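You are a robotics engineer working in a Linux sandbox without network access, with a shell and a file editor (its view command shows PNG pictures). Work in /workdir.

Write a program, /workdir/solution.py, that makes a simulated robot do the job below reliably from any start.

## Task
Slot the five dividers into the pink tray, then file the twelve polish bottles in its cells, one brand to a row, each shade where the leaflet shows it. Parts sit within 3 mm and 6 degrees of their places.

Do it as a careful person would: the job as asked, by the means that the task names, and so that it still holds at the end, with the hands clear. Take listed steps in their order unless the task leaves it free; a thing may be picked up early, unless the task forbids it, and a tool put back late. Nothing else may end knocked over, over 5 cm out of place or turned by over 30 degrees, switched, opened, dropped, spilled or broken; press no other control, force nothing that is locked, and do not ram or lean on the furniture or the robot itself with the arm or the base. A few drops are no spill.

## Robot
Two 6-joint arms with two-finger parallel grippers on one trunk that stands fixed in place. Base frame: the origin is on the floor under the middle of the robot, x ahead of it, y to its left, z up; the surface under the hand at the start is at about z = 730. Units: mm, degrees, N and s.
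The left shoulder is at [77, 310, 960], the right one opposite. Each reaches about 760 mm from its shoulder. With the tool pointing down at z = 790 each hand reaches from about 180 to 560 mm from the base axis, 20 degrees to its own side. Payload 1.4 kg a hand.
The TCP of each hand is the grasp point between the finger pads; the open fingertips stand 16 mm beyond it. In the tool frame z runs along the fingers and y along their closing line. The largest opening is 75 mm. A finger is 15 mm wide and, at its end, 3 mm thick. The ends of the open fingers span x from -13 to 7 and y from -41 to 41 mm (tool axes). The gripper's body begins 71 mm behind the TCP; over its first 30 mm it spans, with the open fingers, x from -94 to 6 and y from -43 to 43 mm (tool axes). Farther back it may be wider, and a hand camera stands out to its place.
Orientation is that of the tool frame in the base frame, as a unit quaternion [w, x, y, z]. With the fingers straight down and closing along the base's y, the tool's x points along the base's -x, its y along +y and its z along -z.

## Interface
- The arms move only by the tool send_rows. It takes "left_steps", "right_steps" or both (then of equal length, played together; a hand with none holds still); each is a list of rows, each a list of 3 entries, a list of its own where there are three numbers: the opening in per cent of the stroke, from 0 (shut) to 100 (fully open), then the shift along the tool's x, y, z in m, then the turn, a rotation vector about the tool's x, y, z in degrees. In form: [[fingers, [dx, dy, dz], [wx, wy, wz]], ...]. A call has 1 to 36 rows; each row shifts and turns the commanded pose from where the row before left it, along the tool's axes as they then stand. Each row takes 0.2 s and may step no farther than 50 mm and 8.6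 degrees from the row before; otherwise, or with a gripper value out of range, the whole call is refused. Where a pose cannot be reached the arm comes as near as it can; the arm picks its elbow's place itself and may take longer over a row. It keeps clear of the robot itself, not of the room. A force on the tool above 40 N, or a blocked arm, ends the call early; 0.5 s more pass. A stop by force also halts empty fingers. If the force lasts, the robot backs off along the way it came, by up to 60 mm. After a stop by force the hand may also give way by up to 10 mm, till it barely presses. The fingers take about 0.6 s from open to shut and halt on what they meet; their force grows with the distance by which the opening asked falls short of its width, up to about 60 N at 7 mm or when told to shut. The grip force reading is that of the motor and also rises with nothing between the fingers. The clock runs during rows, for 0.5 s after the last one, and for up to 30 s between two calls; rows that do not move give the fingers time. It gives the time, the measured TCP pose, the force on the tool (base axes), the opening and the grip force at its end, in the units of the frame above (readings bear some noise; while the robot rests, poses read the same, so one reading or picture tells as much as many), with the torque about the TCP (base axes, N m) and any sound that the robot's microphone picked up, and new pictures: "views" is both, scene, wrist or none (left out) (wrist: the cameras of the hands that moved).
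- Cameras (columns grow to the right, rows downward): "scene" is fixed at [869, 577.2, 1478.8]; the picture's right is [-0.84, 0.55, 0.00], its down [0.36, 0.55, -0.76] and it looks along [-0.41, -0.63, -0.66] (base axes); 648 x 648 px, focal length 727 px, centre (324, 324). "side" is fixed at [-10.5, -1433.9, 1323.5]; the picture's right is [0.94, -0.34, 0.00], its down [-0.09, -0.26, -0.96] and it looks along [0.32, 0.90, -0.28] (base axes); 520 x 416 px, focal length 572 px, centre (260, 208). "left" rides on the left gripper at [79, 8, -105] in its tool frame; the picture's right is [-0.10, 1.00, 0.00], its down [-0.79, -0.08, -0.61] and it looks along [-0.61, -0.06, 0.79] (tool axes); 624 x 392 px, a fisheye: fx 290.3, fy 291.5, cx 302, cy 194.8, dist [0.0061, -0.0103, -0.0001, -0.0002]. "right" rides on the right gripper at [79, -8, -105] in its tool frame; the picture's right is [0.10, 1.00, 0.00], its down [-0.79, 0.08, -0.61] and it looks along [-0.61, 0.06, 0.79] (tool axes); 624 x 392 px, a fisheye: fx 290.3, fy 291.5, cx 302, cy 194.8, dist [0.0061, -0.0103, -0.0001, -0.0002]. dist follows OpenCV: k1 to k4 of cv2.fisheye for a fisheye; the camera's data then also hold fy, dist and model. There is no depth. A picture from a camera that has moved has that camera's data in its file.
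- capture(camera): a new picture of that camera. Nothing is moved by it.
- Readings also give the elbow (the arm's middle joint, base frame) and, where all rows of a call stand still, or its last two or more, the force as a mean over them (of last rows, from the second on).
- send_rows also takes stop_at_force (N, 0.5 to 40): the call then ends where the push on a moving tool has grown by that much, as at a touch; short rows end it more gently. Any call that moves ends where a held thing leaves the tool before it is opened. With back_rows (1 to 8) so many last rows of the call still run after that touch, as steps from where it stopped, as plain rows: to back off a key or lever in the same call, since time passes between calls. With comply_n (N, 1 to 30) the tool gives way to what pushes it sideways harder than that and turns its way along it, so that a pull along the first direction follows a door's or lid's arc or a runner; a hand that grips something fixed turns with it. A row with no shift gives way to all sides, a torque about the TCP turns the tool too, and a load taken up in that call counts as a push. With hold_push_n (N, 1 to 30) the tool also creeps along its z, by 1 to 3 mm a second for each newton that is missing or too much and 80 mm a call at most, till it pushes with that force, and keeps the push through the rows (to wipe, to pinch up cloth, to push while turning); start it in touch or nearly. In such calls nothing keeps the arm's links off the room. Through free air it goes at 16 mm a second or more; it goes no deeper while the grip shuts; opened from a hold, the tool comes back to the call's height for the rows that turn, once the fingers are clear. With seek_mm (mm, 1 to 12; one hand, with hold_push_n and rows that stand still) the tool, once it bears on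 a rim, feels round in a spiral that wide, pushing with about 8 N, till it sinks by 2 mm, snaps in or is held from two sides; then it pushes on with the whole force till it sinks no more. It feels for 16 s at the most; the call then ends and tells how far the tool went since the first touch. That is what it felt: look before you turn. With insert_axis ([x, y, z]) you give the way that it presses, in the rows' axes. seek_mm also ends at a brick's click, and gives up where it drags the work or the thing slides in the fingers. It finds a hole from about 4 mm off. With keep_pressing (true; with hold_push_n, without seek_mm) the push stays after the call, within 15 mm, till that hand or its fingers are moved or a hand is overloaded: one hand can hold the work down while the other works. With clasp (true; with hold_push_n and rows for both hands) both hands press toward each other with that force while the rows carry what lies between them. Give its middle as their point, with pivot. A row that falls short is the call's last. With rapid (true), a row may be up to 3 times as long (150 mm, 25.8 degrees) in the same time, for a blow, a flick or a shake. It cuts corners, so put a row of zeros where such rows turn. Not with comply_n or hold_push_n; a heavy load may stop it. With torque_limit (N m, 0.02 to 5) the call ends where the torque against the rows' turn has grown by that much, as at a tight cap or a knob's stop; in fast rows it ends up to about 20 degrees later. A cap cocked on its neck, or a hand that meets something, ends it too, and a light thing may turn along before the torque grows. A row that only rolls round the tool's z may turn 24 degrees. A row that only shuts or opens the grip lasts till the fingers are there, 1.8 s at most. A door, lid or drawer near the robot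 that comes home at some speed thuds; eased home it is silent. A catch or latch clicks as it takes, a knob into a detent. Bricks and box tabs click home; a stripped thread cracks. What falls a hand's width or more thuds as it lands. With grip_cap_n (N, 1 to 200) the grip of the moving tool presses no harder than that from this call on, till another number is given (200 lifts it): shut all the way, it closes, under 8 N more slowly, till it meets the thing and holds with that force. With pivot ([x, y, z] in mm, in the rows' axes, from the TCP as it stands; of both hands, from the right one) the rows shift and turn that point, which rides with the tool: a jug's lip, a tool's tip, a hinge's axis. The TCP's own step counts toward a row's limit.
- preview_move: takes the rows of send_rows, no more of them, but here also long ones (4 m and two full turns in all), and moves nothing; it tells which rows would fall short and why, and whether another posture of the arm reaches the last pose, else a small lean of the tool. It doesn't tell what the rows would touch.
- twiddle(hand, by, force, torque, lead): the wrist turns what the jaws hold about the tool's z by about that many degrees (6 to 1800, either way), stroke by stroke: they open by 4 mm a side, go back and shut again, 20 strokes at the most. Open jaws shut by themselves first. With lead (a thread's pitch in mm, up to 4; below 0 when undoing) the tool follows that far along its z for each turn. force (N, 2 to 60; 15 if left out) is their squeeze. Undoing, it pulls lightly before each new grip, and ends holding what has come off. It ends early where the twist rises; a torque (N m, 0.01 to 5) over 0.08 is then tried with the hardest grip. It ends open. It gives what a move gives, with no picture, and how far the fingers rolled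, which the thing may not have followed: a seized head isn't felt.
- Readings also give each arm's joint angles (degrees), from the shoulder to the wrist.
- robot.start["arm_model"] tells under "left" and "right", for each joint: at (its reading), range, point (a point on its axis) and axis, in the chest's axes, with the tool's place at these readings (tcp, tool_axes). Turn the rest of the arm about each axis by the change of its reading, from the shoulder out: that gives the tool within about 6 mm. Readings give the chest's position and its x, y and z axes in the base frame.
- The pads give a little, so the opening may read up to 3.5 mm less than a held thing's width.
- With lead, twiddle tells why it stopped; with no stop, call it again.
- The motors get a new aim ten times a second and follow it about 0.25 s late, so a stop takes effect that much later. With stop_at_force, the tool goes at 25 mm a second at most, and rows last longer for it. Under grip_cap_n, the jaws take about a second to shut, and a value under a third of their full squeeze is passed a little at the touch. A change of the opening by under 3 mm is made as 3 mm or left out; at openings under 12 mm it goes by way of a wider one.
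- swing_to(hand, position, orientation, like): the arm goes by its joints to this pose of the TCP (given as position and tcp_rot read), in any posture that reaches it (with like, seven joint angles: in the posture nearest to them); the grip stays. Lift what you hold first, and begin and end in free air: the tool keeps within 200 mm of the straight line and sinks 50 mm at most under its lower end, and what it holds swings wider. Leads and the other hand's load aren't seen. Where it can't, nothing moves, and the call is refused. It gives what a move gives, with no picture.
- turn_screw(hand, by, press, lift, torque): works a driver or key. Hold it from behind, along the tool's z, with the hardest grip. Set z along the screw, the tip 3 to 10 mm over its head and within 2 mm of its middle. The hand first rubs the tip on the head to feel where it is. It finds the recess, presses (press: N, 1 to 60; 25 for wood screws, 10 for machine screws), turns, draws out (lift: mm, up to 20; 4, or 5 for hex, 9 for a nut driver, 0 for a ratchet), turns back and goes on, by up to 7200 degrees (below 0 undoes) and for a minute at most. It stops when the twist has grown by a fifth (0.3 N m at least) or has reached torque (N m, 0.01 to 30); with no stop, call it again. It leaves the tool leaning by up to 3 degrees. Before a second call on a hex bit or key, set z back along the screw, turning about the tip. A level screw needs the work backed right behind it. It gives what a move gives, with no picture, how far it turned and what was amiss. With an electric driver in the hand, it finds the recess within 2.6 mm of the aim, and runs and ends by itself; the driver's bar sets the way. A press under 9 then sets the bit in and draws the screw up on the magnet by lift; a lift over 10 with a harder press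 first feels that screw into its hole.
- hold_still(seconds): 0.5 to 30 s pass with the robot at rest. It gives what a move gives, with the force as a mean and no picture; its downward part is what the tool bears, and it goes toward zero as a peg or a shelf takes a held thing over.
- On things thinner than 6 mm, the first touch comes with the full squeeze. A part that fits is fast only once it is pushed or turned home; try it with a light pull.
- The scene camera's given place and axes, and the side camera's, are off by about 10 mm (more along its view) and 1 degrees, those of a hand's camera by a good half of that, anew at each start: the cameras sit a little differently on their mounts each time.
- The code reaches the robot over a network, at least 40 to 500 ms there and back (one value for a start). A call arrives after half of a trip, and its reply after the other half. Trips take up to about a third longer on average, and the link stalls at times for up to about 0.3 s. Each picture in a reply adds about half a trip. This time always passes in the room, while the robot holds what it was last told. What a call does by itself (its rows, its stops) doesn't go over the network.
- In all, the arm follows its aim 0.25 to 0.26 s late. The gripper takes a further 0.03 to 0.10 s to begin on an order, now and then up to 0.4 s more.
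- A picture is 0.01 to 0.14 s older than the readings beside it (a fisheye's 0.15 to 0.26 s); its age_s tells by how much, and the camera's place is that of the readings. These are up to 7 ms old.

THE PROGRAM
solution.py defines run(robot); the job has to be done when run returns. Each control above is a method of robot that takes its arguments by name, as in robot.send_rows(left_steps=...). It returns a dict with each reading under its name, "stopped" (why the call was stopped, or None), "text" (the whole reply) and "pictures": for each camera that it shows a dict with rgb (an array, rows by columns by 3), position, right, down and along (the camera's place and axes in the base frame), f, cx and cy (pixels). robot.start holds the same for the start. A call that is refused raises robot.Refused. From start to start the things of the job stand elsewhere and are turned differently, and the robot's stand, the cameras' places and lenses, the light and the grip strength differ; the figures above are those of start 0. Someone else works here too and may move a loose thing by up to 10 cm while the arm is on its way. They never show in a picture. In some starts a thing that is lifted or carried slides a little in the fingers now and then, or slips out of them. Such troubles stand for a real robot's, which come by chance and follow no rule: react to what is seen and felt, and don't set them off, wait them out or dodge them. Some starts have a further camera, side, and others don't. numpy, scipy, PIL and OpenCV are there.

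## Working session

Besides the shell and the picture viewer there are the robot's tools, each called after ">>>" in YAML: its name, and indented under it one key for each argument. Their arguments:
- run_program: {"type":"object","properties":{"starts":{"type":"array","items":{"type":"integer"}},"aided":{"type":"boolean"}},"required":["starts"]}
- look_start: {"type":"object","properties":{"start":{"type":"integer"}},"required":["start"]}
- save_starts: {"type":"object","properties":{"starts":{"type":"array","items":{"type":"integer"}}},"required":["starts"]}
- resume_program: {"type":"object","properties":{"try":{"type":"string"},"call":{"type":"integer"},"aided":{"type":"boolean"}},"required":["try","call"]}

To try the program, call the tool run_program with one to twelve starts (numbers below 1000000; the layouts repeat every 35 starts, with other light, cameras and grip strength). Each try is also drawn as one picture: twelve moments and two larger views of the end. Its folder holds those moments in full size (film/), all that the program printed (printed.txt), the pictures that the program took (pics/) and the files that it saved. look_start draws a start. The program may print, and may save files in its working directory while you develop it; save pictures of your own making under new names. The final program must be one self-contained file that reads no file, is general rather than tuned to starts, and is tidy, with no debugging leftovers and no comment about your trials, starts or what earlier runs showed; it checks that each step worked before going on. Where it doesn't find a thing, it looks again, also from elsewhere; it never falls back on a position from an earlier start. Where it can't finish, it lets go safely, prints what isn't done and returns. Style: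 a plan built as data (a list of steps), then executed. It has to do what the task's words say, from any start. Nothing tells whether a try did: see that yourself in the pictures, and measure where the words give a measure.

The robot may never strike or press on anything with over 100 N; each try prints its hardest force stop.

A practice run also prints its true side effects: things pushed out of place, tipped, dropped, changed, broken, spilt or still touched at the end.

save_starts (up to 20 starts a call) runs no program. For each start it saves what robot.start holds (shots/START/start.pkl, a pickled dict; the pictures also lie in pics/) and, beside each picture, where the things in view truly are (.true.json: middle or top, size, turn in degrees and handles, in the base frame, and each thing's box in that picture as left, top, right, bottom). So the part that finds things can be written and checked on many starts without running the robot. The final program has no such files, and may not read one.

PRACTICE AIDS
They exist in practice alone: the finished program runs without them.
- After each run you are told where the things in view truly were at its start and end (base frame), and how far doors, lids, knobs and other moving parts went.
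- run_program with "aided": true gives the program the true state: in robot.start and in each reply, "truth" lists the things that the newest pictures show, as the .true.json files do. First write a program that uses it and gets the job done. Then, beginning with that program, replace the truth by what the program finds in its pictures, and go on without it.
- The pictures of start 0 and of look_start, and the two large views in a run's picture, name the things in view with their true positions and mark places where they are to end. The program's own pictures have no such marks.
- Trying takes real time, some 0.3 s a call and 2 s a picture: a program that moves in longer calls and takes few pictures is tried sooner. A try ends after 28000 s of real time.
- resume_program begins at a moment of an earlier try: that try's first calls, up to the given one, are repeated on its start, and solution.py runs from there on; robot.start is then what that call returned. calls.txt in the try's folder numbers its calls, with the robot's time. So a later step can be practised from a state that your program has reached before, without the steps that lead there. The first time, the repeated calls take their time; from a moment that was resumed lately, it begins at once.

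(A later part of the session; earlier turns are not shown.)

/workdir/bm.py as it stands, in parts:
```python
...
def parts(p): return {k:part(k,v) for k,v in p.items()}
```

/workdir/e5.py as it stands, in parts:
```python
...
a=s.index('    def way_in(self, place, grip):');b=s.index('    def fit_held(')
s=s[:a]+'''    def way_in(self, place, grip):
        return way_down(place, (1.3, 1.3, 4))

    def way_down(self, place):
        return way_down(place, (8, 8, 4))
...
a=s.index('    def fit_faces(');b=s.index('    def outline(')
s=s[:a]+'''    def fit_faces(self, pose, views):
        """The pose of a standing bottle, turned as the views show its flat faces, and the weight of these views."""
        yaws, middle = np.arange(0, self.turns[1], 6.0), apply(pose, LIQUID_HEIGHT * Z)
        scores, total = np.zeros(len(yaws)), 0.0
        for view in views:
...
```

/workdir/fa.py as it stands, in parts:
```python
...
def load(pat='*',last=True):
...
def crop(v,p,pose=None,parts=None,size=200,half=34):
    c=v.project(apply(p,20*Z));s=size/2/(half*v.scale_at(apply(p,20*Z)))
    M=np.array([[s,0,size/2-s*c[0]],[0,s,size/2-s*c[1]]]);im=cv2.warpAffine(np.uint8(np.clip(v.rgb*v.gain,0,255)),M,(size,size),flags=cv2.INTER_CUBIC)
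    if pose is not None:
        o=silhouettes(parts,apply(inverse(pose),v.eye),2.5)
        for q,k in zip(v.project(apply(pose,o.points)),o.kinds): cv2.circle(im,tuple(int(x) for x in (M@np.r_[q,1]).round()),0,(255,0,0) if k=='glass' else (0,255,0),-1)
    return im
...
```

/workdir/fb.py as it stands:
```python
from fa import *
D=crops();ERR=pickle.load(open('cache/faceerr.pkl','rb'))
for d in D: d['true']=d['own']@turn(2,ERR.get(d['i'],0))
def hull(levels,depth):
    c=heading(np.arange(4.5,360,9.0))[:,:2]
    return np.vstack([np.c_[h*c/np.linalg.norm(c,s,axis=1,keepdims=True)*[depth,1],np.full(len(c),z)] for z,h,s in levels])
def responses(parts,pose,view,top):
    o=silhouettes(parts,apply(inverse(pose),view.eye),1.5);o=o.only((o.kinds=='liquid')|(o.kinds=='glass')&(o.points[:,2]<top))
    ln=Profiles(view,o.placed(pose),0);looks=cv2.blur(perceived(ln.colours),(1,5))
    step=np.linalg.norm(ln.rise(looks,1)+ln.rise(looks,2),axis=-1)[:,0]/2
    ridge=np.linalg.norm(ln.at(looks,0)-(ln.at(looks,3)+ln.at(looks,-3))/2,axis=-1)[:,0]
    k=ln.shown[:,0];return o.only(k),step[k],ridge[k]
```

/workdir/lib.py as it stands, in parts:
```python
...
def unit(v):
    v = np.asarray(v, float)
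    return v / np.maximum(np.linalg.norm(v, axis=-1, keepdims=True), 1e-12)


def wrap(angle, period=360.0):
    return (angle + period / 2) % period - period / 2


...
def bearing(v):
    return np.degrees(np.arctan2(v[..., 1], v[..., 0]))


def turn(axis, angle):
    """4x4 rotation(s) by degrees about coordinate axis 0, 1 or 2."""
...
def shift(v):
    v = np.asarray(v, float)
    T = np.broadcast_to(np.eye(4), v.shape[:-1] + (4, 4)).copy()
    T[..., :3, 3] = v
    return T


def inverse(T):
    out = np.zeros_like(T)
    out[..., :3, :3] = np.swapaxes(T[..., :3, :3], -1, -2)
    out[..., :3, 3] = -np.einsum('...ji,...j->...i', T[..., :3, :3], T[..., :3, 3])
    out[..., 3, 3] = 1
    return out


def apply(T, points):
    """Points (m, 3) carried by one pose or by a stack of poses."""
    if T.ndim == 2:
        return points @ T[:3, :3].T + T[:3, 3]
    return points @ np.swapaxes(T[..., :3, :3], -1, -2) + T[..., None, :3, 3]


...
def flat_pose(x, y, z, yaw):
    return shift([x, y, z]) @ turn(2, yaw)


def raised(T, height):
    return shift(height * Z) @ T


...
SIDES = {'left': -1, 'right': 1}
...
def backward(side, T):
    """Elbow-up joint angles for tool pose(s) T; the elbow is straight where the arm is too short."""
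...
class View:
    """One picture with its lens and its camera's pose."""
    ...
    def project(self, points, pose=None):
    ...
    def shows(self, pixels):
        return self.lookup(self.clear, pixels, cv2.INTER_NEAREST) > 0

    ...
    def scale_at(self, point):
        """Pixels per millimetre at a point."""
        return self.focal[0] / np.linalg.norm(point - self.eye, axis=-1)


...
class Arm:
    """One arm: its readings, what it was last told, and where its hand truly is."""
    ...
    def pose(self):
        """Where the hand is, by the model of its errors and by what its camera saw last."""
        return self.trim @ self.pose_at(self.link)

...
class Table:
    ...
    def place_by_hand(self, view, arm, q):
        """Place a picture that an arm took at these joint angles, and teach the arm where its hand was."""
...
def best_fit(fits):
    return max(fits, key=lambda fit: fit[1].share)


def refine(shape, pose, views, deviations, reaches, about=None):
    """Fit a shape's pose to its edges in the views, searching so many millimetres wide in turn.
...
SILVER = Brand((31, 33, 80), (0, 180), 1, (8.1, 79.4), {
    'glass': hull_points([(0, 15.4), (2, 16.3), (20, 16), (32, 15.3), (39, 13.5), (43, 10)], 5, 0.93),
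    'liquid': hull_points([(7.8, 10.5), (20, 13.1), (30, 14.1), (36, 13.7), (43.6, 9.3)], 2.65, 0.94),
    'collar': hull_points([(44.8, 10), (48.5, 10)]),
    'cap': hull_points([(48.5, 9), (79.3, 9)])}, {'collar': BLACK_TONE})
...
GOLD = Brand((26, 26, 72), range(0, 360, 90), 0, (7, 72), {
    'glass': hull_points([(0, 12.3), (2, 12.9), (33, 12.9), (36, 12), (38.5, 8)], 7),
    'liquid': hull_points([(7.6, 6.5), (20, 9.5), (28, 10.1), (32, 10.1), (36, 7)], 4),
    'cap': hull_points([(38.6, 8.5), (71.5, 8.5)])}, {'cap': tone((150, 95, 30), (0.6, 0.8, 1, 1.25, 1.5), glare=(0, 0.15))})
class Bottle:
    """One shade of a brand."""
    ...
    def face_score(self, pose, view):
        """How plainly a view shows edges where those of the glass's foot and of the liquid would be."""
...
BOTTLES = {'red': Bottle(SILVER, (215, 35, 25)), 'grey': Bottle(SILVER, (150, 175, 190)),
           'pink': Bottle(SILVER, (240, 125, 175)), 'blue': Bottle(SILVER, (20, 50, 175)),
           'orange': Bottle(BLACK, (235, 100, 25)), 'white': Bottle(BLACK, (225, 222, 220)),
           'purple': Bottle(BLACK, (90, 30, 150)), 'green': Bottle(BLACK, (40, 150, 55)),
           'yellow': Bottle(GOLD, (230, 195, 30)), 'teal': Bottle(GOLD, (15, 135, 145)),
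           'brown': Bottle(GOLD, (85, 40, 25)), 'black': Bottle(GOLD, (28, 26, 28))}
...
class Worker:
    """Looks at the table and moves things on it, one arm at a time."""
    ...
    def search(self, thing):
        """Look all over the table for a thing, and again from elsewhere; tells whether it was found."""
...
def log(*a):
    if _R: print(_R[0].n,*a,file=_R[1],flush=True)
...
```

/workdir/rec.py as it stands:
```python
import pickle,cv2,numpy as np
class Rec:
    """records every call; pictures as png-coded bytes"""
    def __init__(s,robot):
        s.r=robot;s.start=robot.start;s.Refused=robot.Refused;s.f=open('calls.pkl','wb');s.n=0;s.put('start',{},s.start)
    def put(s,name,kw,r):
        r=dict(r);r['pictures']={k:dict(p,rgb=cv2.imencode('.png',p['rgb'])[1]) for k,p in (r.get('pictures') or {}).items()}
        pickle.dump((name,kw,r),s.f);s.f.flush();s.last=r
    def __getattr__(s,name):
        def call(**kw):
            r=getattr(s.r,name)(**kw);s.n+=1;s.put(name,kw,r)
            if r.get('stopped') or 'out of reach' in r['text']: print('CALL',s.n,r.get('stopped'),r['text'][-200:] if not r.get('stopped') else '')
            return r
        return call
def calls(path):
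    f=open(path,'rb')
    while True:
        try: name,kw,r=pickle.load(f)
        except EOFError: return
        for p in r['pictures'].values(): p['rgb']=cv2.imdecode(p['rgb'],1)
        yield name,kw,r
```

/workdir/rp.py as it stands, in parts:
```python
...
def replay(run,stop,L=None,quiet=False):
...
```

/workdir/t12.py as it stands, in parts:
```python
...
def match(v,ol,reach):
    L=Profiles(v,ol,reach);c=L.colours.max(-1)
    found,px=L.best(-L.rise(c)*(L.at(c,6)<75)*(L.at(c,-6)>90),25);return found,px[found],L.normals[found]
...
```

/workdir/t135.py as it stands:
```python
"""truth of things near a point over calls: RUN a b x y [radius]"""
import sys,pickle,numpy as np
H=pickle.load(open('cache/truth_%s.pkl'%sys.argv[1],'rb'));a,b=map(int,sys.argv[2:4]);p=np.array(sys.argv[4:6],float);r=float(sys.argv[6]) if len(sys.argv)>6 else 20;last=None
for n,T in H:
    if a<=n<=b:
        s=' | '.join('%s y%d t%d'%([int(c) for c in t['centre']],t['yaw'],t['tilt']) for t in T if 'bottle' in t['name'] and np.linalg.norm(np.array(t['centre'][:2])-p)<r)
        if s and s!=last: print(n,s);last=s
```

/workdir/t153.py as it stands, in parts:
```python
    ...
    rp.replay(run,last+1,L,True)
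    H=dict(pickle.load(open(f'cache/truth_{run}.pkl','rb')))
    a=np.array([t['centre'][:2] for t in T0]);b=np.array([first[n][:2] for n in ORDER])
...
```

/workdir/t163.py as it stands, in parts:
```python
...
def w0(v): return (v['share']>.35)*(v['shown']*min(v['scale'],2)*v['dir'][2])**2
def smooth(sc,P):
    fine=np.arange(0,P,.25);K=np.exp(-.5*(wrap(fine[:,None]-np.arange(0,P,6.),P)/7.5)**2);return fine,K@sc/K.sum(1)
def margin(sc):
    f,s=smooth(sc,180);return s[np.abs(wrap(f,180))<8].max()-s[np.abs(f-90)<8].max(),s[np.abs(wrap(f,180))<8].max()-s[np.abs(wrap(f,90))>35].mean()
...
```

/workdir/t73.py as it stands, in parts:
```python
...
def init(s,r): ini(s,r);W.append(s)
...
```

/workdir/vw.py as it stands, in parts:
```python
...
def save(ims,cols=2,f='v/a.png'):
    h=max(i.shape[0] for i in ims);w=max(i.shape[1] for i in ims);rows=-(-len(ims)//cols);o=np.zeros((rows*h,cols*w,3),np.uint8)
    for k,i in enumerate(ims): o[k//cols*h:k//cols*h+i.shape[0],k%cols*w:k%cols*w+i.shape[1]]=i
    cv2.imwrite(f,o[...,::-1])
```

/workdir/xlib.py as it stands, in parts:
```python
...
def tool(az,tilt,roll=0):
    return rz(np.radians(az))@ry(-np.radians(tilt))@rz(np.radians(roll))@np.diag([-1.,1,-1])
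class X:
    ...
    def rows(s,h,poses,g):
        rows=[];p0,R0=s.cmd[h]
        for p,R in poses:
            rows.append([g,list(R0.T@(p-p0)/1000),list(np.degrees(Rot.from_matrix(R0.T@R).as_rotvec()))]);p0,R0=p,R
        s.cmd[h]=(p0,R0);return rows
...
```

```bash
cd /workdir && export OMP_NUM_THREADS=1 OPENBLAS_NUM_THREADS=1 && cat > t169.py <<'EOF'
"""feature table: view x model x yaw -> (ridge<18, ridge<31, hypot<18, hypot<31, liquid step, liquid ridge)"""
from fb import *
import sys
brand=(SILVER,GOLD)[int(sys.argv[1])];P=brand.turns[1]
new=hull([(0.3,15.65,5),(10,15.8,3.7),(22,16.15,3.4),(32,15.4,3.4),(39,13,2.6),(43,10,2)],.943) if brand is SILVER else hull([(0.7,12.05,7),(22,12.35,7),(33,12.3,7),(36,11.5,7),(38.5,8,7)],1)
for d in D:
    if d['shape'].brand is not brand: continue
    b=d['shape'];v=d['view'];F=[]
    start=d['true']@turn(2,wrap(bearing(d['first'][:3,0])-bearing(d['true'][:3,0])))
    own=[refine(b,d['out']@turn(2,ERR.get(d['i'],0)+k),[v],(0.7,0.7,0.05,0.02,0.02,0.02),(1.5,1))[0]@turn(2,-k) for k in ((0,90) if P==180 else (0,))]
    for glass in (brand.parts['glass'],new):
        f=[]
        for y in np.arange(0,P,6.):
            o,s,r=responses(dict(brand.parts,glass=glass),own[int(abs(wrap(y,P))>45)]@turn(2,y),v,31);h=np.hypot(s,r);g=o.kinds=='glass';lo=g&(o.points[:,2]<18)
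            m=lambda x,k:x[k].sum()/max(k.sum(),10)
            f.append([m(r/(r+3),lo),m(r/(r+3),g),m(h/(h+3),lo),m(h/(h+3),g),m(s,~g),m(r/(r+3),~g),m(s/(s+3),~g)])
        F.append(f)
    d['F']=np.array(F)
pickle.dump([{k:d[k] for k in ('i','run','name','share','shown','scale','dir','F')}|dict(known=d['i'] in ERR) for d in D if 'F' in d],open('cache/ff%s.pkl'%sys.argv[1],'wb'))
EOF
cat > t170.py <<'EOF'
import pickle,numpy as np,itertools
from lib import wrap
from t163 import smooth,margin,w0
def groups(k):
    return [list(g) for _,g in itertools.groupby(pickle.load(open('cache/ff%d.pkl'%k,'rb')),key=lambda d:d['i'])]
def judge(G,P,m,c,weights=lambda g:np.array([w0(v) for v in g])):
    E=[];M=[];S=[];SM=[]
    for g in G:
        w=weights(g);sc=np.array([v['F'][m]@c for v in g]);t=w@sc/w.sum();f,s=smooth(t,P)
        if g[0]['known']:
            E.append(wrap(f[s.argmax()],90));S+=[wrap(f[smooth(x,P)[1].argmax()],90) for x,ww in zip(sc,w) if ww>1]
        if P==180: M.append((margin(t)[0],g[0]['name']=='grey'));SM+=[margin(x)[0] for x,ww in zip(sc,w) if ww>1 and g[0]['name']=='grey']
    E=np.abs(E);o='rms %.2f top %s single med %.1f >5 %.0f%%'%(np.sqrt((E**2).mean()),np.sort(E)[::-1][:3].round(1),np.median(np.abs(S)),100*(np.abs(S)>5).mean())
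    if M:
        M=np.array(M)
        for k in (0,1): x=M[M[:,1]==k,0];o+=' | z %.1f low %s'%(x.mean()/x.std(),(np.sort(x)[:2]/x.mean()).round(2))
        o+=' wrong %.0f%%'%(100*(np.array(SM)<0).mean())
    return o
if __name__=='__main__':
  for k,P in ((0,180),(1,90)):
    G=groups(k)
    for m in (0,1):
        for c in ([0,0,1,0,.1,0,0],[0,0,0,1,.1,0,0],[1,0,0,0,0,0,0],[0,1,0,0,0,0,0],[0,0,0,1,0,0,0],[0,1,0,0,.05,0,0],[1,0,0,0,.05,0,0],[0,1,0,0,0,0,.5],[0,1,0,0,0,.5,0]):
            if m or c[2]: print(P,m,c,judge(G,P,m,np.array(c)))
EOF
(timeout 570 python3 t169.py 0 > o1.txt 2>&1 &  timeout 570 python3 t169.py 1 > o2.txt 2>&1; wait); cat o1.txt o2.txt; python3 t170.py
```

```text
180 0 [0, 0, 1, 0, 0.1, 0, 0] rms 1.06 top [3.  2.5 2.5] single med 1.2 >5 3% | z 3.1 low [0.4 0.4] | z 2.6 low [0.2 0.3] wrong 7%
180 1 [0, 0, 1, 0, 0.1, 0, 0] rms 1.20 top [5.  3.8 2.5] single med 1.5 >5 4% | z 2.9 low [0.4 0.4] | z 2.6 low [0.1 0.3] wrong 10%
180 1 [0, 0, 0, 1, 0.1, 0, 0] rms 1.29 top [4.  3.8 3.2] single med 1.5 >5 4% | z 2.9 low [0.4 0.5] | z 2.7 low [0.1 0.3] wrong 8%
180 1 [1, 0, 0, 0, 0, 0, 0] rms 0.99 top [3.  2.8 2.2] single med 1.0 >5 5% | z 2.0 low [-0.3 -0.2] | z 2.2 low [0.1 0.2] wrong 12%
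180 1 [0, 1, 0, 0, 0, 0, 0] rms 1.05 top [3.8 3.2 2.5] single med 1.2 >5 6% | z 2.1 low [-0.5 -0.2] | z 2.8 low [0.3 0.4] wrong 10%
180 1 [0, 0, 0, 1, 0, 0, 0] rms 1.60 top [5.2 4.8 4.2] single med 1.8 >5 13% | z 1.6 low [-0.3 -0.2] | z 2.1 low [0.  0.1] wrong 12%
180 1 [0, 1, 0, 0, 0.05, 0, 0] rms 0.96 top [2.8 2.5 2.5] single med 1.2 >5 3% | z 3.8 low [0.3 0.4] | z 3.1 low [0.4 0.5] wrong 5%
180 1 [1, 0, 0, 0, 0.05, 0, 0] rms 0.92 top [2.8 2.5 2. ] single med 1.0 >5 3% | z 3.5 low [0.2 0.4] | z 2.7 low [0.4 0.5] wrong 12%
180 1 [0, 1, 0, 0, 0, 0, 0.5] rms 1.02 top [3.  2.8 2.5] single med 1.2 >5 5% | z 3.1 low [0.1 0.3] | z 3.1 low [0.4 0.4] wrong 6%
180 1 [0, 1, 0, 0, 0, 0.5, 0] rms 1.25 top [3.8 3.5 3.2] single med 1.2 >5 8% | z 1.1 low [-1.6 -1.1] | z 1.9 low [0.2 0.2] wrong 15%
90 0 [0, 0, 1, 0, 0.1, 0, 0] rms 1.06 top [4.2 3.  2.8] single med 1.0 >5 3%
90 1 [0, 0, 1, 0, 0.1, 0, 0] rms 1.32 top [3.5 3.2 3. ] single med 2.0 >5 9%
90 1 [0, 0, 0, 1, 0.1, 0, 0] rms 1.22 top [3.2 3.2 2.8] single med 1.8 >5 7%
90 1 [1, 0, 0, 0, 0, 0, 0] rms 1.43 top [5.5 3.2 3.2] single med 1.8 >5 13%
90 1 [0, 1, 0, 0, 0, 0, 0] rms 1.45 top [5.  4.  3.8] single med 1.8 >5 14%
90 1 [0, 0, 0, 1, 0, 0, 0] rms 2.03 top [6.2 5.8 4.8] single med 3.5 >5 35%
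90 1 [0, 1, 0, 0, 0.05, 0, 0] rms 1.08 top [4.2 3.  2.2] single med 1.2 >5 4%
90 1 [1, 0, 0, 0, 0.05, 0, 0] rms 1.09 top [3.2 3.  2.8] single med 1.2 >5 5%
90 1 [0, 1, 0, 0, 0, 0, 0.5] rms 1.22 top [4.8 2.8 2.5] single med 1.5 >5 6%
90 1 [0, 1, 0, 0, 0, 0.5, 0] rms 1.65 top [5.2 4.2 4.2] single med 2.2 >5 18%
```

```bash
cd /workdir && export OMP_NUM_THREADS=1 OPENBLAS_NUM_THREADS=1 && cat > t171.py <<'EOF'
"""place the pictures of a run without a record, with the worker of a recorded run of the same start"""
import sys,glob,json,pickle,rp,numpy as np,cv2
import lib as L
from lib import *
from rec import calls
rec,run,stop=sys.argv[1],sys.argv[2],int(sys.argv[3])
w=rp.replay(rec,stop,L,True);st=next(calls(f'runs/{rec}/calls.pkl'))[2];out=[]
class R: start=st
nominal={a.name:Arm(R,a.name).mount for a in w.arms}
for f in sorted(glob.glob(f'runs/{run}/pics/*.json')):
    n,cam=f.split('/')[-1][:-5].split('_')
    if cam not in SIDES or int(n)==0: continue
    p=json.load(open(f));p['rgb']=cv2.imread(f[:-4]+'png')[...,::-1];v=View(p);arm=[a for a in w.arms if a.name==cam][0]
    q=backward(arm.side,v.pose@inverse(nominal[cam]));arm.width=75;w.table.place_by_hand(v,arm,q)
    out.append(dict(v.__dict__,match=None,n=int(n)))
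pickle.dump((out,{t.name:t.pose for t in w.scene.things},w.table.board),open(f'cache/pl_{run}.pkl','wb'));print(len(out),sum(o['placed'] for o in out))
EOF
(timeout 570 python3 t171.py 039_start401 038_start401 140 > o1.txt 2>&1 & timeout 570 python3 t171.py 039_start400 038_start400 110 > o2.txt 2>&1; wait); cat o1.txt o2.txt
cat > t172.py <<'EOF'
from fa import *
import sys
V,P,board=pickle.load(open('cache/pl_%s.pkl'%sys.argv[1],'rb'));b=BOTTLES[sys.argv[2]];pose=P[sys.argv[2]];pose=flat_pose(*pose[:3,3],float(sys.argv[3])+bearing(board[:3,0]))
from t163 import margin,smooth
for d in V:
    v=View.__new__(View);v.__dict__.update(d);mid=apply(pose,24*Z)
    if v.placed and v.shows(v.project(mid)) and v.scale_at(mid)>1.25:
        own,m=refine(b,refine(b,pose,[v],(2,2,.05,.02,.02,.02),(4,2))[0],[v],(0.7,0.7,0.05,0.02,0.02,0.02),(1.5,1))
        if m.share<.2: continue
        sc=np.array([b.face_score(own@turn(2,y),v) for y in np.arange(0,b.turns[1],6.)]);f,s=smooth(sc,b.turns[1]);sh=v.shows(v.project(apply(own,b.brand.parts['glass']))).mean()
        print(v.n,'share %.2f shown %.2f scale %.2f'%(m.share,sh,v.scale_at(mid)),unit(apply(inverse(own),v.eye)-24*Z).round(2).tolist(),'yaw %.1f'%wrap(f[s.argmax()],90),'margin %.3f'%margin(sc)[0] if b.turns[1]==180 else '')
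EOF
python3 t172.py 038_start401 grey 75; python3 t172.py 038_start400 yellow -37
```

```text
178 172
156 154
17 share 0.66 shown 0.61 scale 1.41 [-0.17, 0.42, 0.89] yaw -2.8 margin 0.047
58 share 0.44 shown 0.84 scale 2.01 [0.02, 0.52, 0.86] yaw -6.5 margin -0.013
108 share 0.54 shown 0.99 scale 1.25 [-0.38, 0.78, 0.5] yaw 44.8 margin -0.024
110 share 0.51 shown 1.00 scale 1.29 [-0.39, 0.83, 0.4] yaw 11.0 margin 0.050
213 share 0.51 shown 1.00 scale 1.36 [-0.66, 0.55, 0.51] yaw -10.5 margin 0.019
216 share 0.46 shown 1.00 scale 1.37 [-0.66, 0.55, 0.52] yaw -10.2 margin 0.017
219 share 0.44 shown 1.00 scale 1.36 [-0.66, 0.56, 0.51] yaw -11.8 margin 0.026
255 share 0.45 shown 1.00 scale 1.71 [0.51, 0.41, 0.76] yaw 2.0 margin 0.052
257 share 0.38 shown 1.00 scale 1.72 [0.02, 0.65, 0.76] yaw -1.5 margin -0.014
259 share 0.50 shown 1.00 scale 1.73 [-0.49, 0.44, 0.75] yaw -4.5 margin 0.017
264 share 0.43 shown 1.00 scale 1.70 [0.06, 0.57, 0.82] yaw -5.0 margin 0.059
226 share 0.64 shown 1.00 scale 1.28 [-0.64, -0.49, 0.59] yaw -2.2 
228 share 0.70 shown 1.00 scale 1.50 [-0.28, -0.67, 0.69] yaw -0.8 
365 share 0.56 shown 0.59 scale 1.64 [-0.48, -0.45, 0.76] yaw -3.8 
435 share 0.58 shown 1.00 scale 1.71 [-0.66, 0.01, 0.75] yaw 2.2 
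437 share 0.51 shown 1.00 scale 1.73 [-0.51, -0.58, 0.63] yaw -0.2 
439 share 0.65 shown 1.00 scale 1.72 [0.1, -0.77, 0.63] yaw -0.2 
443 share 0.60 shown 1.00 scale 1.79 [-0.08, -0.75, 0.65] yaw -0.2 
```

```bash
cd /workdir && export OMP_NUM_THREADS=1 OPENBLAS_NUM_THREADS=1 && awk '$1>=402 && $1<=416' runs/039_start400/log.txt | cut -c1-150; python3 t135.py 039_start400 396 450 412 149; grep -n "" runs/038_start400/calls.txt | sed -n '440,462p' | cut -d: -f2 | tr '\n' ';'
```

```text
402 look right b0.45 t0.01 trim [-2.2  0.6 -0.3  0.3  0.1 -0.1] tray [59.2  0.5  0.3]
402 held [-0.  0. -0.  0.  0.  0.] 0.00 0 w 16.8
402 down 1 [-0.6  0.4 -0.  -0.8  0.2 -0. ] felt [-0.2  0.1  0.6]
405 look right b0.56 t0.12 trim [ 0.2  0.1 -0.2 -0.1  0.1  0.1] tray [59.2  0.5  0.3]
405 recognise yellow [ 2.6  4.  -0.5 -0.3  0.3 -0. ] 0.48 50
409 look left b0.83 t0.60 trim [-0.3 -0.6  0.   0.  -0.1 -0. ] tray [58.4  1.8  0.2]
411 look left b0.76 t0.21 trim [-0.3 -0.4  0.1  0.1  0.   0.1] tray [57.5  1.3  0.3]
413 look left b0.69 t0.45 trim [ 0.1  0.7 -0.2 -0.1 -0.  -0.1] tray [58.6  3.7  0.2]
413 recognise yellow [ 1.1 -2.8 -0.   0.  -0.  -0. ] 0.79 172
413 MOVE yellow left 1.1 grip [-1.7  0.  64.7] [ 0.3  0.  -0.9] to [456. 323. 736.] [0. 0. 1.]
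416 look left b0.68 t0.48 trim [-0.5  0.3 -0.1 -0.  -0.1 -0. ] tray [57.5  2.8  0.3]
416 recognise yellow [-0.8 -0.3  0.  -0.   0.   0. ] 0.64 59
396 [413, 148, 826] y90 t0
398 [414, 151, 776] y90 t0
399 [415, 151, 776] y90 t0
400 [415, 151, 826] y90 t0
401 [415, 150, 776] y90 t0
419 [416, 150, 791] y90 t0
442 [413, 150, 810] y-1 t0
444 [413, 149, 829] y-2 t0
445 [413, 149, 830] y-2 t0
446 [412, 149, 776] y-2 t0
440 922.3 s send_rows;441 922.3 s capture;442 930.6 s send_rows;443 932.3 s send_rows;444 933.1 s swing_to;445 934.5 s send_rows;446 939.6 s send_rows;447 939.7 s capture;448 942.2 s send_rows;449 943.5 s send_rows;450 945.5 s send_rows;451 950.1 s send_rows;452 950.2 s capture;453 952.0 s send_rows;454 952.0 s capture;455 955.9 s send_rows;456 956.0 s capture;457 958.4 s send_rows;458 962.4 s send_rows;459 962.4 s capture;460 964.9 s send_rows;461 965.0 s capture;462 968.9 s send_rows;
```

```bash
cd /workdir && export OMP_NUM_THREADS=1 OPENBLAS_NUM_THREADS=1 && cat > t173.py <<'EOF'
"""yaw error after each carry of a faced bottle to its cell, against slides seen in that carry"""
import glob,pickle,re,numpy as np,os
from lib import wrap
from ev import judge
names=['blue','pink','grey','red',0,0,0,0,'brown','teal','yellow'];rows=[]
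for d in sorted(glob.glob('runs/03[1-9]_start*')):
    f='cache/truth_%s.pkl'%d[5:]
    if not os.path.exists(f) or not os.path.exists(d+'/log.txt'): continue
    hist=pickle.load(open(f,'rb'));T=[]
    for n,t in hist[::-1][:4]:
        T+=[x for x in t if 'centre' in x and not any(np.linalg.norm(np.array(x['centre'])-u['centre'])<8 and x['name']==u['name'] for u in T)]
    s=judge(T) if hist else ''
    if 'OUT' in s or '11b' not in s: continue
    S={};cur=None
    for l in open(d+'/log.txt'):
        w=l.split()
        if len(w)<2: continue
        if w[1]=='MOVE': cur=w[2];S[cur]=dict(slide=0,downs=0,n=w[0],tilt=float(re.findall(r'\[([^\]]*)\]',l)[1].split()[2]) if 'grip' in l else 0)
        if w[1]=='held' and cur: S[cur]['slide']+=float(re.search(r'\[(.*)\]',l)[1].split()[2])
        if w[1]=='sound' and cur: S[cur]['slide']+=abs(float(w[2]))
        if w[1]=='down' and cur: S[cur]['downs']+=1
    for n,e in zip(names[3::-1]+names[4:8]+names[:7:-1],s.split(': ')[1].split()):
        if n: rows.append((S[n]['slide'],int(re.match(r'[\d.]+/(-?\d+)',e)[1]),d[5:],n,S[n]['n'],S[n]['downs'],S[n]['tilt']))
a=np.array([r[:2] for r in rows]);k=a[:,0]>4;print(len(a),'plain rms %.2f'%a[~k,1].std(),np.bincount(np.abs(a[~k,1]).astype(int)))
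for r in rows:
    if r[0]>4 or abs(r[1])>3: print('%.1f'%r[0],*r[1:])
EOF
python3 t173.py
cat > t174.py <<'EOF'
from fa import *
from PIL import Image
V,P,board=pickle.load(open('cache/pl_038_start400.pkl','rb'))
print([d['n'] for d in V][-14:])
Image.fromarray(np.vstack([np.hstack([d['rgb'][60:,130:480] for d in V[-14:][k:k+4]]) for k in (3,7)])).save('z_w.png')
EOF
python3 t174.py
```

```text
287 plain rms 1.30 [103 130  30  16   2   1   1]
9.8 -2 031_start360 blue 477 2 -0.9
0.3 6 033_start367 grey 238 2 -0.9
12.8 2 033_start375 teal 369 2 -1.0
-1.8 -5 036_start371 brown 495 1 -0.6
-0.3 -4 036_start378 blue 299 5 -0.6
7.2 2 037_start379 brown 554 1 -0.9
0.5 4 037_start387 blue 276 2 -0.9
18.8 -2 039_start400 yellow 434 1 -1.0
[488, 490, 496, 502, 504, 506, 509, 511, 513, 516, 518, 520, 524, 528]
```

View /workdir/z_w.png

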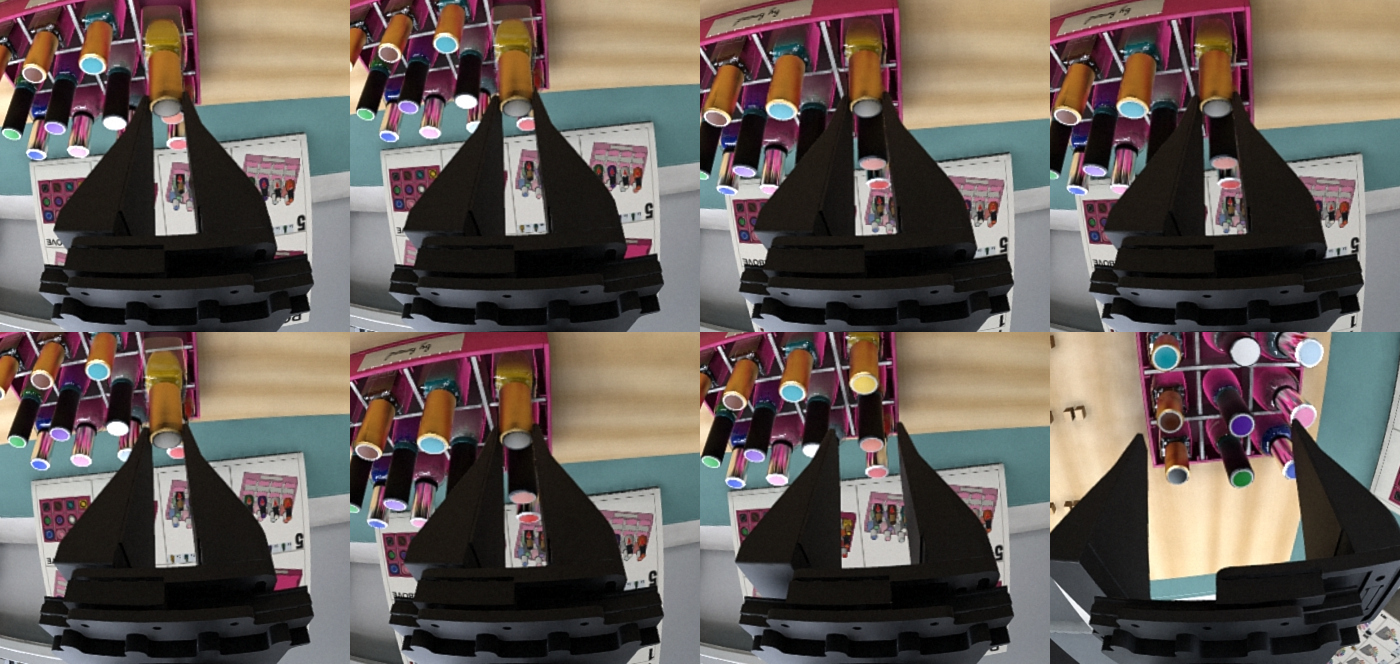

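```bash
cd /workdir && export OMP_NUM_THREADS=1 OPENBLAS_NUM_THREADS=1 && cat > t175.py <<'EOF'
from fa import *
from t163 import smooth
from PIL import Image
V,P,board=pickle.load(open('cache/pl_038_start400.pkl','rb'));b=BOTTLES['yellow'];ims=[]
for d in V[-14:]:
    v=View.__new__(View);v.__dict__.update(d)
    if v.n not in (502,504,513,506,509,516): continue
    v.clear[2:-2,2:-2]=1;v.tray=raised(v.tray,-100)
    fits=[refine(b,flat_pose(*(apply(v.tool,np.array([x,0,z]))-72*Z),bearing(board[:3,0])),[v],(2,2,2,.3,.3,.02),(5,3,2,1.5,1)) for x in (-4,4) for z in (0,6,12,18)]
    p,m=best_fit(fits);sc=np.array([b.face_score(p@turn(2,y),v) for y in np.arange(0,90,6.)]);f,s=smooth(sc,90)
    print(v.n,'%.2f'%m.share,(inverse(board)@p)[:3,3].round(1),'hand %.1f'%(bearing(v.tool[:3,1])-bearing(board[:3,0])),'yaw',wrap(f[s.argmax()],90),'%.2f'%(s.max()-s.min()));ims.append(crop(v,p,p@turn(2,f[s.argmax()]),b.brand.parts,size=230,half=24))
Image.fromarray(np.hstack(ims)).save('z_w.png')
EOF
python3 t175.py; cat > t176.py <<'EOF'
"""cache the held views of faced bottles with the true yaw error of the believed pose"""
import sys,glob,os,rp,numpy as np,pickle,cv2
for d in sorted(sum([glob.glob('runs/%s'%a) for a in sys.argv[1:]],[])):
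    run=d[5:]
    if os.path.exists(f'cache/hv_{run}.pkl'): continue
    open(f'cache/hv_{run}.pkl','wb').close()
    L=rp.own(run);F=L.Bottle.fit_held;got=[];W=[];init=L.Worker.__init__;H=dict(pickle.load(open(f'cache/truth_{run}.pkl','rb')))
    o=min([t['centre'] for t in H[0] if 'long' in t['name']],key=lambda c:c[0])
    def ini(s,r): init(s,r);W.append(s)
    L.Worker.__init__=ini
    def ff(s,pose,v):
        r=F(s,pose,v);name=[n for n,b in L.BOTTLES.items() if b is s][0];n=W[0].robot.n
        if len(s.turns)<5 and r[1].share>.25:
            p=L.shift([o[0]+125,o[1]-85,736])@L.inverse(W[0].table.board)@r[0]
            c=[t for t in H.get(n,[]) if 'bottle' in t['name'] and np.linalg.norm(np.array(t['centre'])-L.apply(p,s.middle))<10]
            got.append(dict(n=n,name=name,pose=r[0],before=pose,share=r[1].share,view=dict(v.__dict__,match=None),err=L.wrap(c[0]['yaw']-90-L.bearing(p[:3,0]),90) if c else None))
        return r
    L.Bottle.fit_held=ff
    try: rp.replay(run,2000,L,True)
    except BaseException as e: print('ERR',run,repr(e))
    pickle.dump(got,open(f'cache/hv_{run}.pkl','wb'));print(run,len(got),flush=True)
EOF
nohup python3 t176.py '039*' 031_start360 033_start375 033_start367 036_start378 036_start371 037_start379 037_start387 '035*' > o1.txt 2>&1 &
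sleep 2; nohup python3 t176.py '039*' 031_start360 033_start375 033_start367 036_start378 036_start371 037_start379 037_start387 '035*' > o2.txt 2>&1 &
```

```text
502 0.47 [20.9 64.3 33.3] hand 89.8 yaw 7.5 0.26
504 0.52 [17.8 64.1 55.5] hand 89.9 yaw 5.0 0.32
506 0.48 [16.2 65.1  5. ] hand 90.1 yaw -36.75 0.07
509 0.47 [18.9 64.2  3.5] hand 90.1 yaw 12.25 0.12
513 0.45 [13.9 65.1  5.1] hand 90.3 yaw -5.75 0.23
516 0.21 [11.6 64.6 33.5] hand 90.3 yaw -3.25 0.20
```

View /workdir/z_w.png

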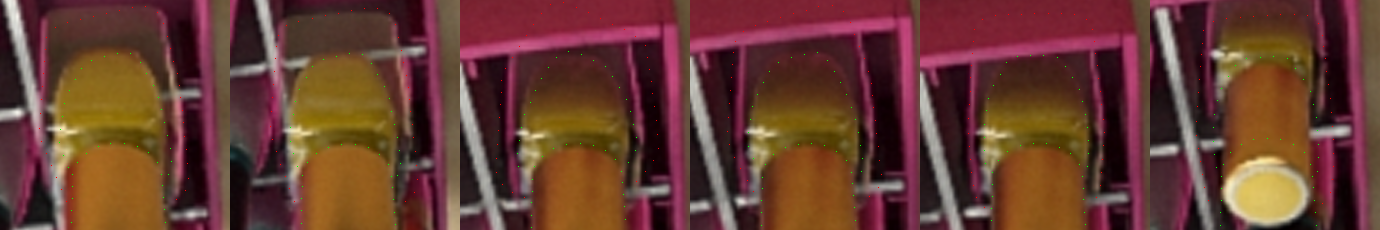

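```bash
cd /workdir && export OMP_NUM_THREADS=1 OPENBLAS_NUM_THREADS=1 && while pgrep -f t176.py >/dev/null; do sleep 10; [ $SECONDS -gt 560 ] && break; done; grep -hv Trouble o1.txt o2.txt
```

```text
(no output)
```

```bash
cd /workdir && export OMP_NUM_THREADS=1 OPENBLAS_NUM_THREADS=1 && cat > hv.py <<'EOF'
from fa import *
def held():
    for f in sorted(glob.glob('cache/hv_*.pkl')):
        if os.path.getsize(f):
            for g in pickle.load(open(f,'rb')):
                v=View.__new__(View);v.__dict__.update(g['view']);yield dict(g,view=v,run=f[9:-4],shape=BOTTLES[g['name']])
EOF
cat > t177.py <<'EOF'
from hv import *
from PIL import Image
G=[g for g in held() if g['err'] is not None];print(len(G));G=G[::max(1,len(G)//24)][:24];print([round(g['err']) for g in G])
ims=[crop(g['view'],g['pose'],size=170,half=26) for g in G]
Image.fromarray(np.vstack([np.hstack(ims[k:k+8]) for k in range(0,len(ims)//8*8,8)])).save('z_w.png')
EOF
while pgrep -f t176.py >/dev/null; do sleep 10; [ $SECONDS -gt 520 ] && break; done; grep -hv "Trouble\|All div" o1.txt o2.txt | tr '\n' ' '; python3 t177.py
```

```text
0
[]Traceback (most recent call last):
  File "/workdir/t177.py", line 5, in <module>
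    Image.fromarray(np.vstack([np.hstack(ims[k:k+8]) for k in range(0,len(ims)//8*8,8)])).save('z_w.png')
                    ~~~~~~~~~^^^^^^^^^^^^^^^^^^^^^^^^^^^^^^^^^^^^^^^^^^^^^^^^^^^^^^^^^^^
    return _nx.concatenate(arrs, 0, dtype=dtype, casting=casting)
           ~~~~~~~~~~~~~~~^^^^^^^^^^^^^^^^^^^^^^^^^^^^^^^^^^^^^^^
ValueError: need at least one array to concatenate
```

View /workdir/z_w.png

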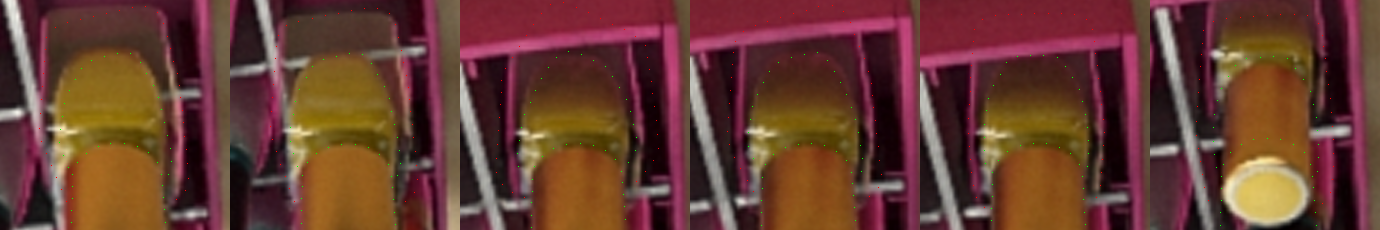

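```bash
cd /workdir; pgrep -af t176; ls -la cache/hv_*; tail -3 o1.txt o2.txt; ps aux --sort=-%cpu | head -5 | cut -c1-160; free -m
```

```text
-rw-r--r-- 1 agent agent 0 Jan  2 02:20 cache/hv_031_start360.pkl
-rw-r--r-- 1 agent agent 0 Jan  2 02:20 cache/hv_033_start367.pkl
USER       PID %CPU %MEM    VSZ   RSS TTY      STAT START   TIME COMMAND
root     14715  0.3  0.0      0     0 ?        I    Jan01   0:49 [kdamond.0]
               total        used        free      shared  buff/cache   available
Mem:            3984         675        2555          13        1012        3309
Swap:              0           0           0tail: option used in invalid context -- 3
```

```bash
cd /workdir && cat > wt <<'EOF'
#!/bin/bash
for i in $(seq 56); do pgrep -f "python.* $1" >/dev/null || break; sleep 10; done
EOF
chmod +x wt; ./wt t176.py; grep -hv "Trouble\|All div" o1.txt o2.txt | tr '\n' ' '
```

```text
031_start360 12 033_start375 11 035_start351 13 035_start365 10 035_start380 15 036_start378 9 033_start367 10 035_start350 8 035_start356 16 035_start358 8 036_start371 16 
```

```bash
cd /workdir && export OMP_NUM_THREADS=1 OPENBLAS_NUM_THREADS=1 && ./wt t176.py; grep -hv "Trouble\|All div" o1.txt o2.txt | tr '\n' ' '; python3 t177.py
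```

```text
031_start360 12 033_start375 11 035_start351 13 035_start365 10 035_start380 15 036_start378 9 037_start387 14 033_start367 10 035_start350 8 035_start356 16 035_start358 8 036_start371 16 037_start379 13 039_start400 13 039_start401 9 153
[0, -1, 2, -2, -1, 1, 4, 2, -1, -1, -1, 1, 1, -1, 0, -39, 0, -1, 1, 1, 28, 4, 3, 1]
```

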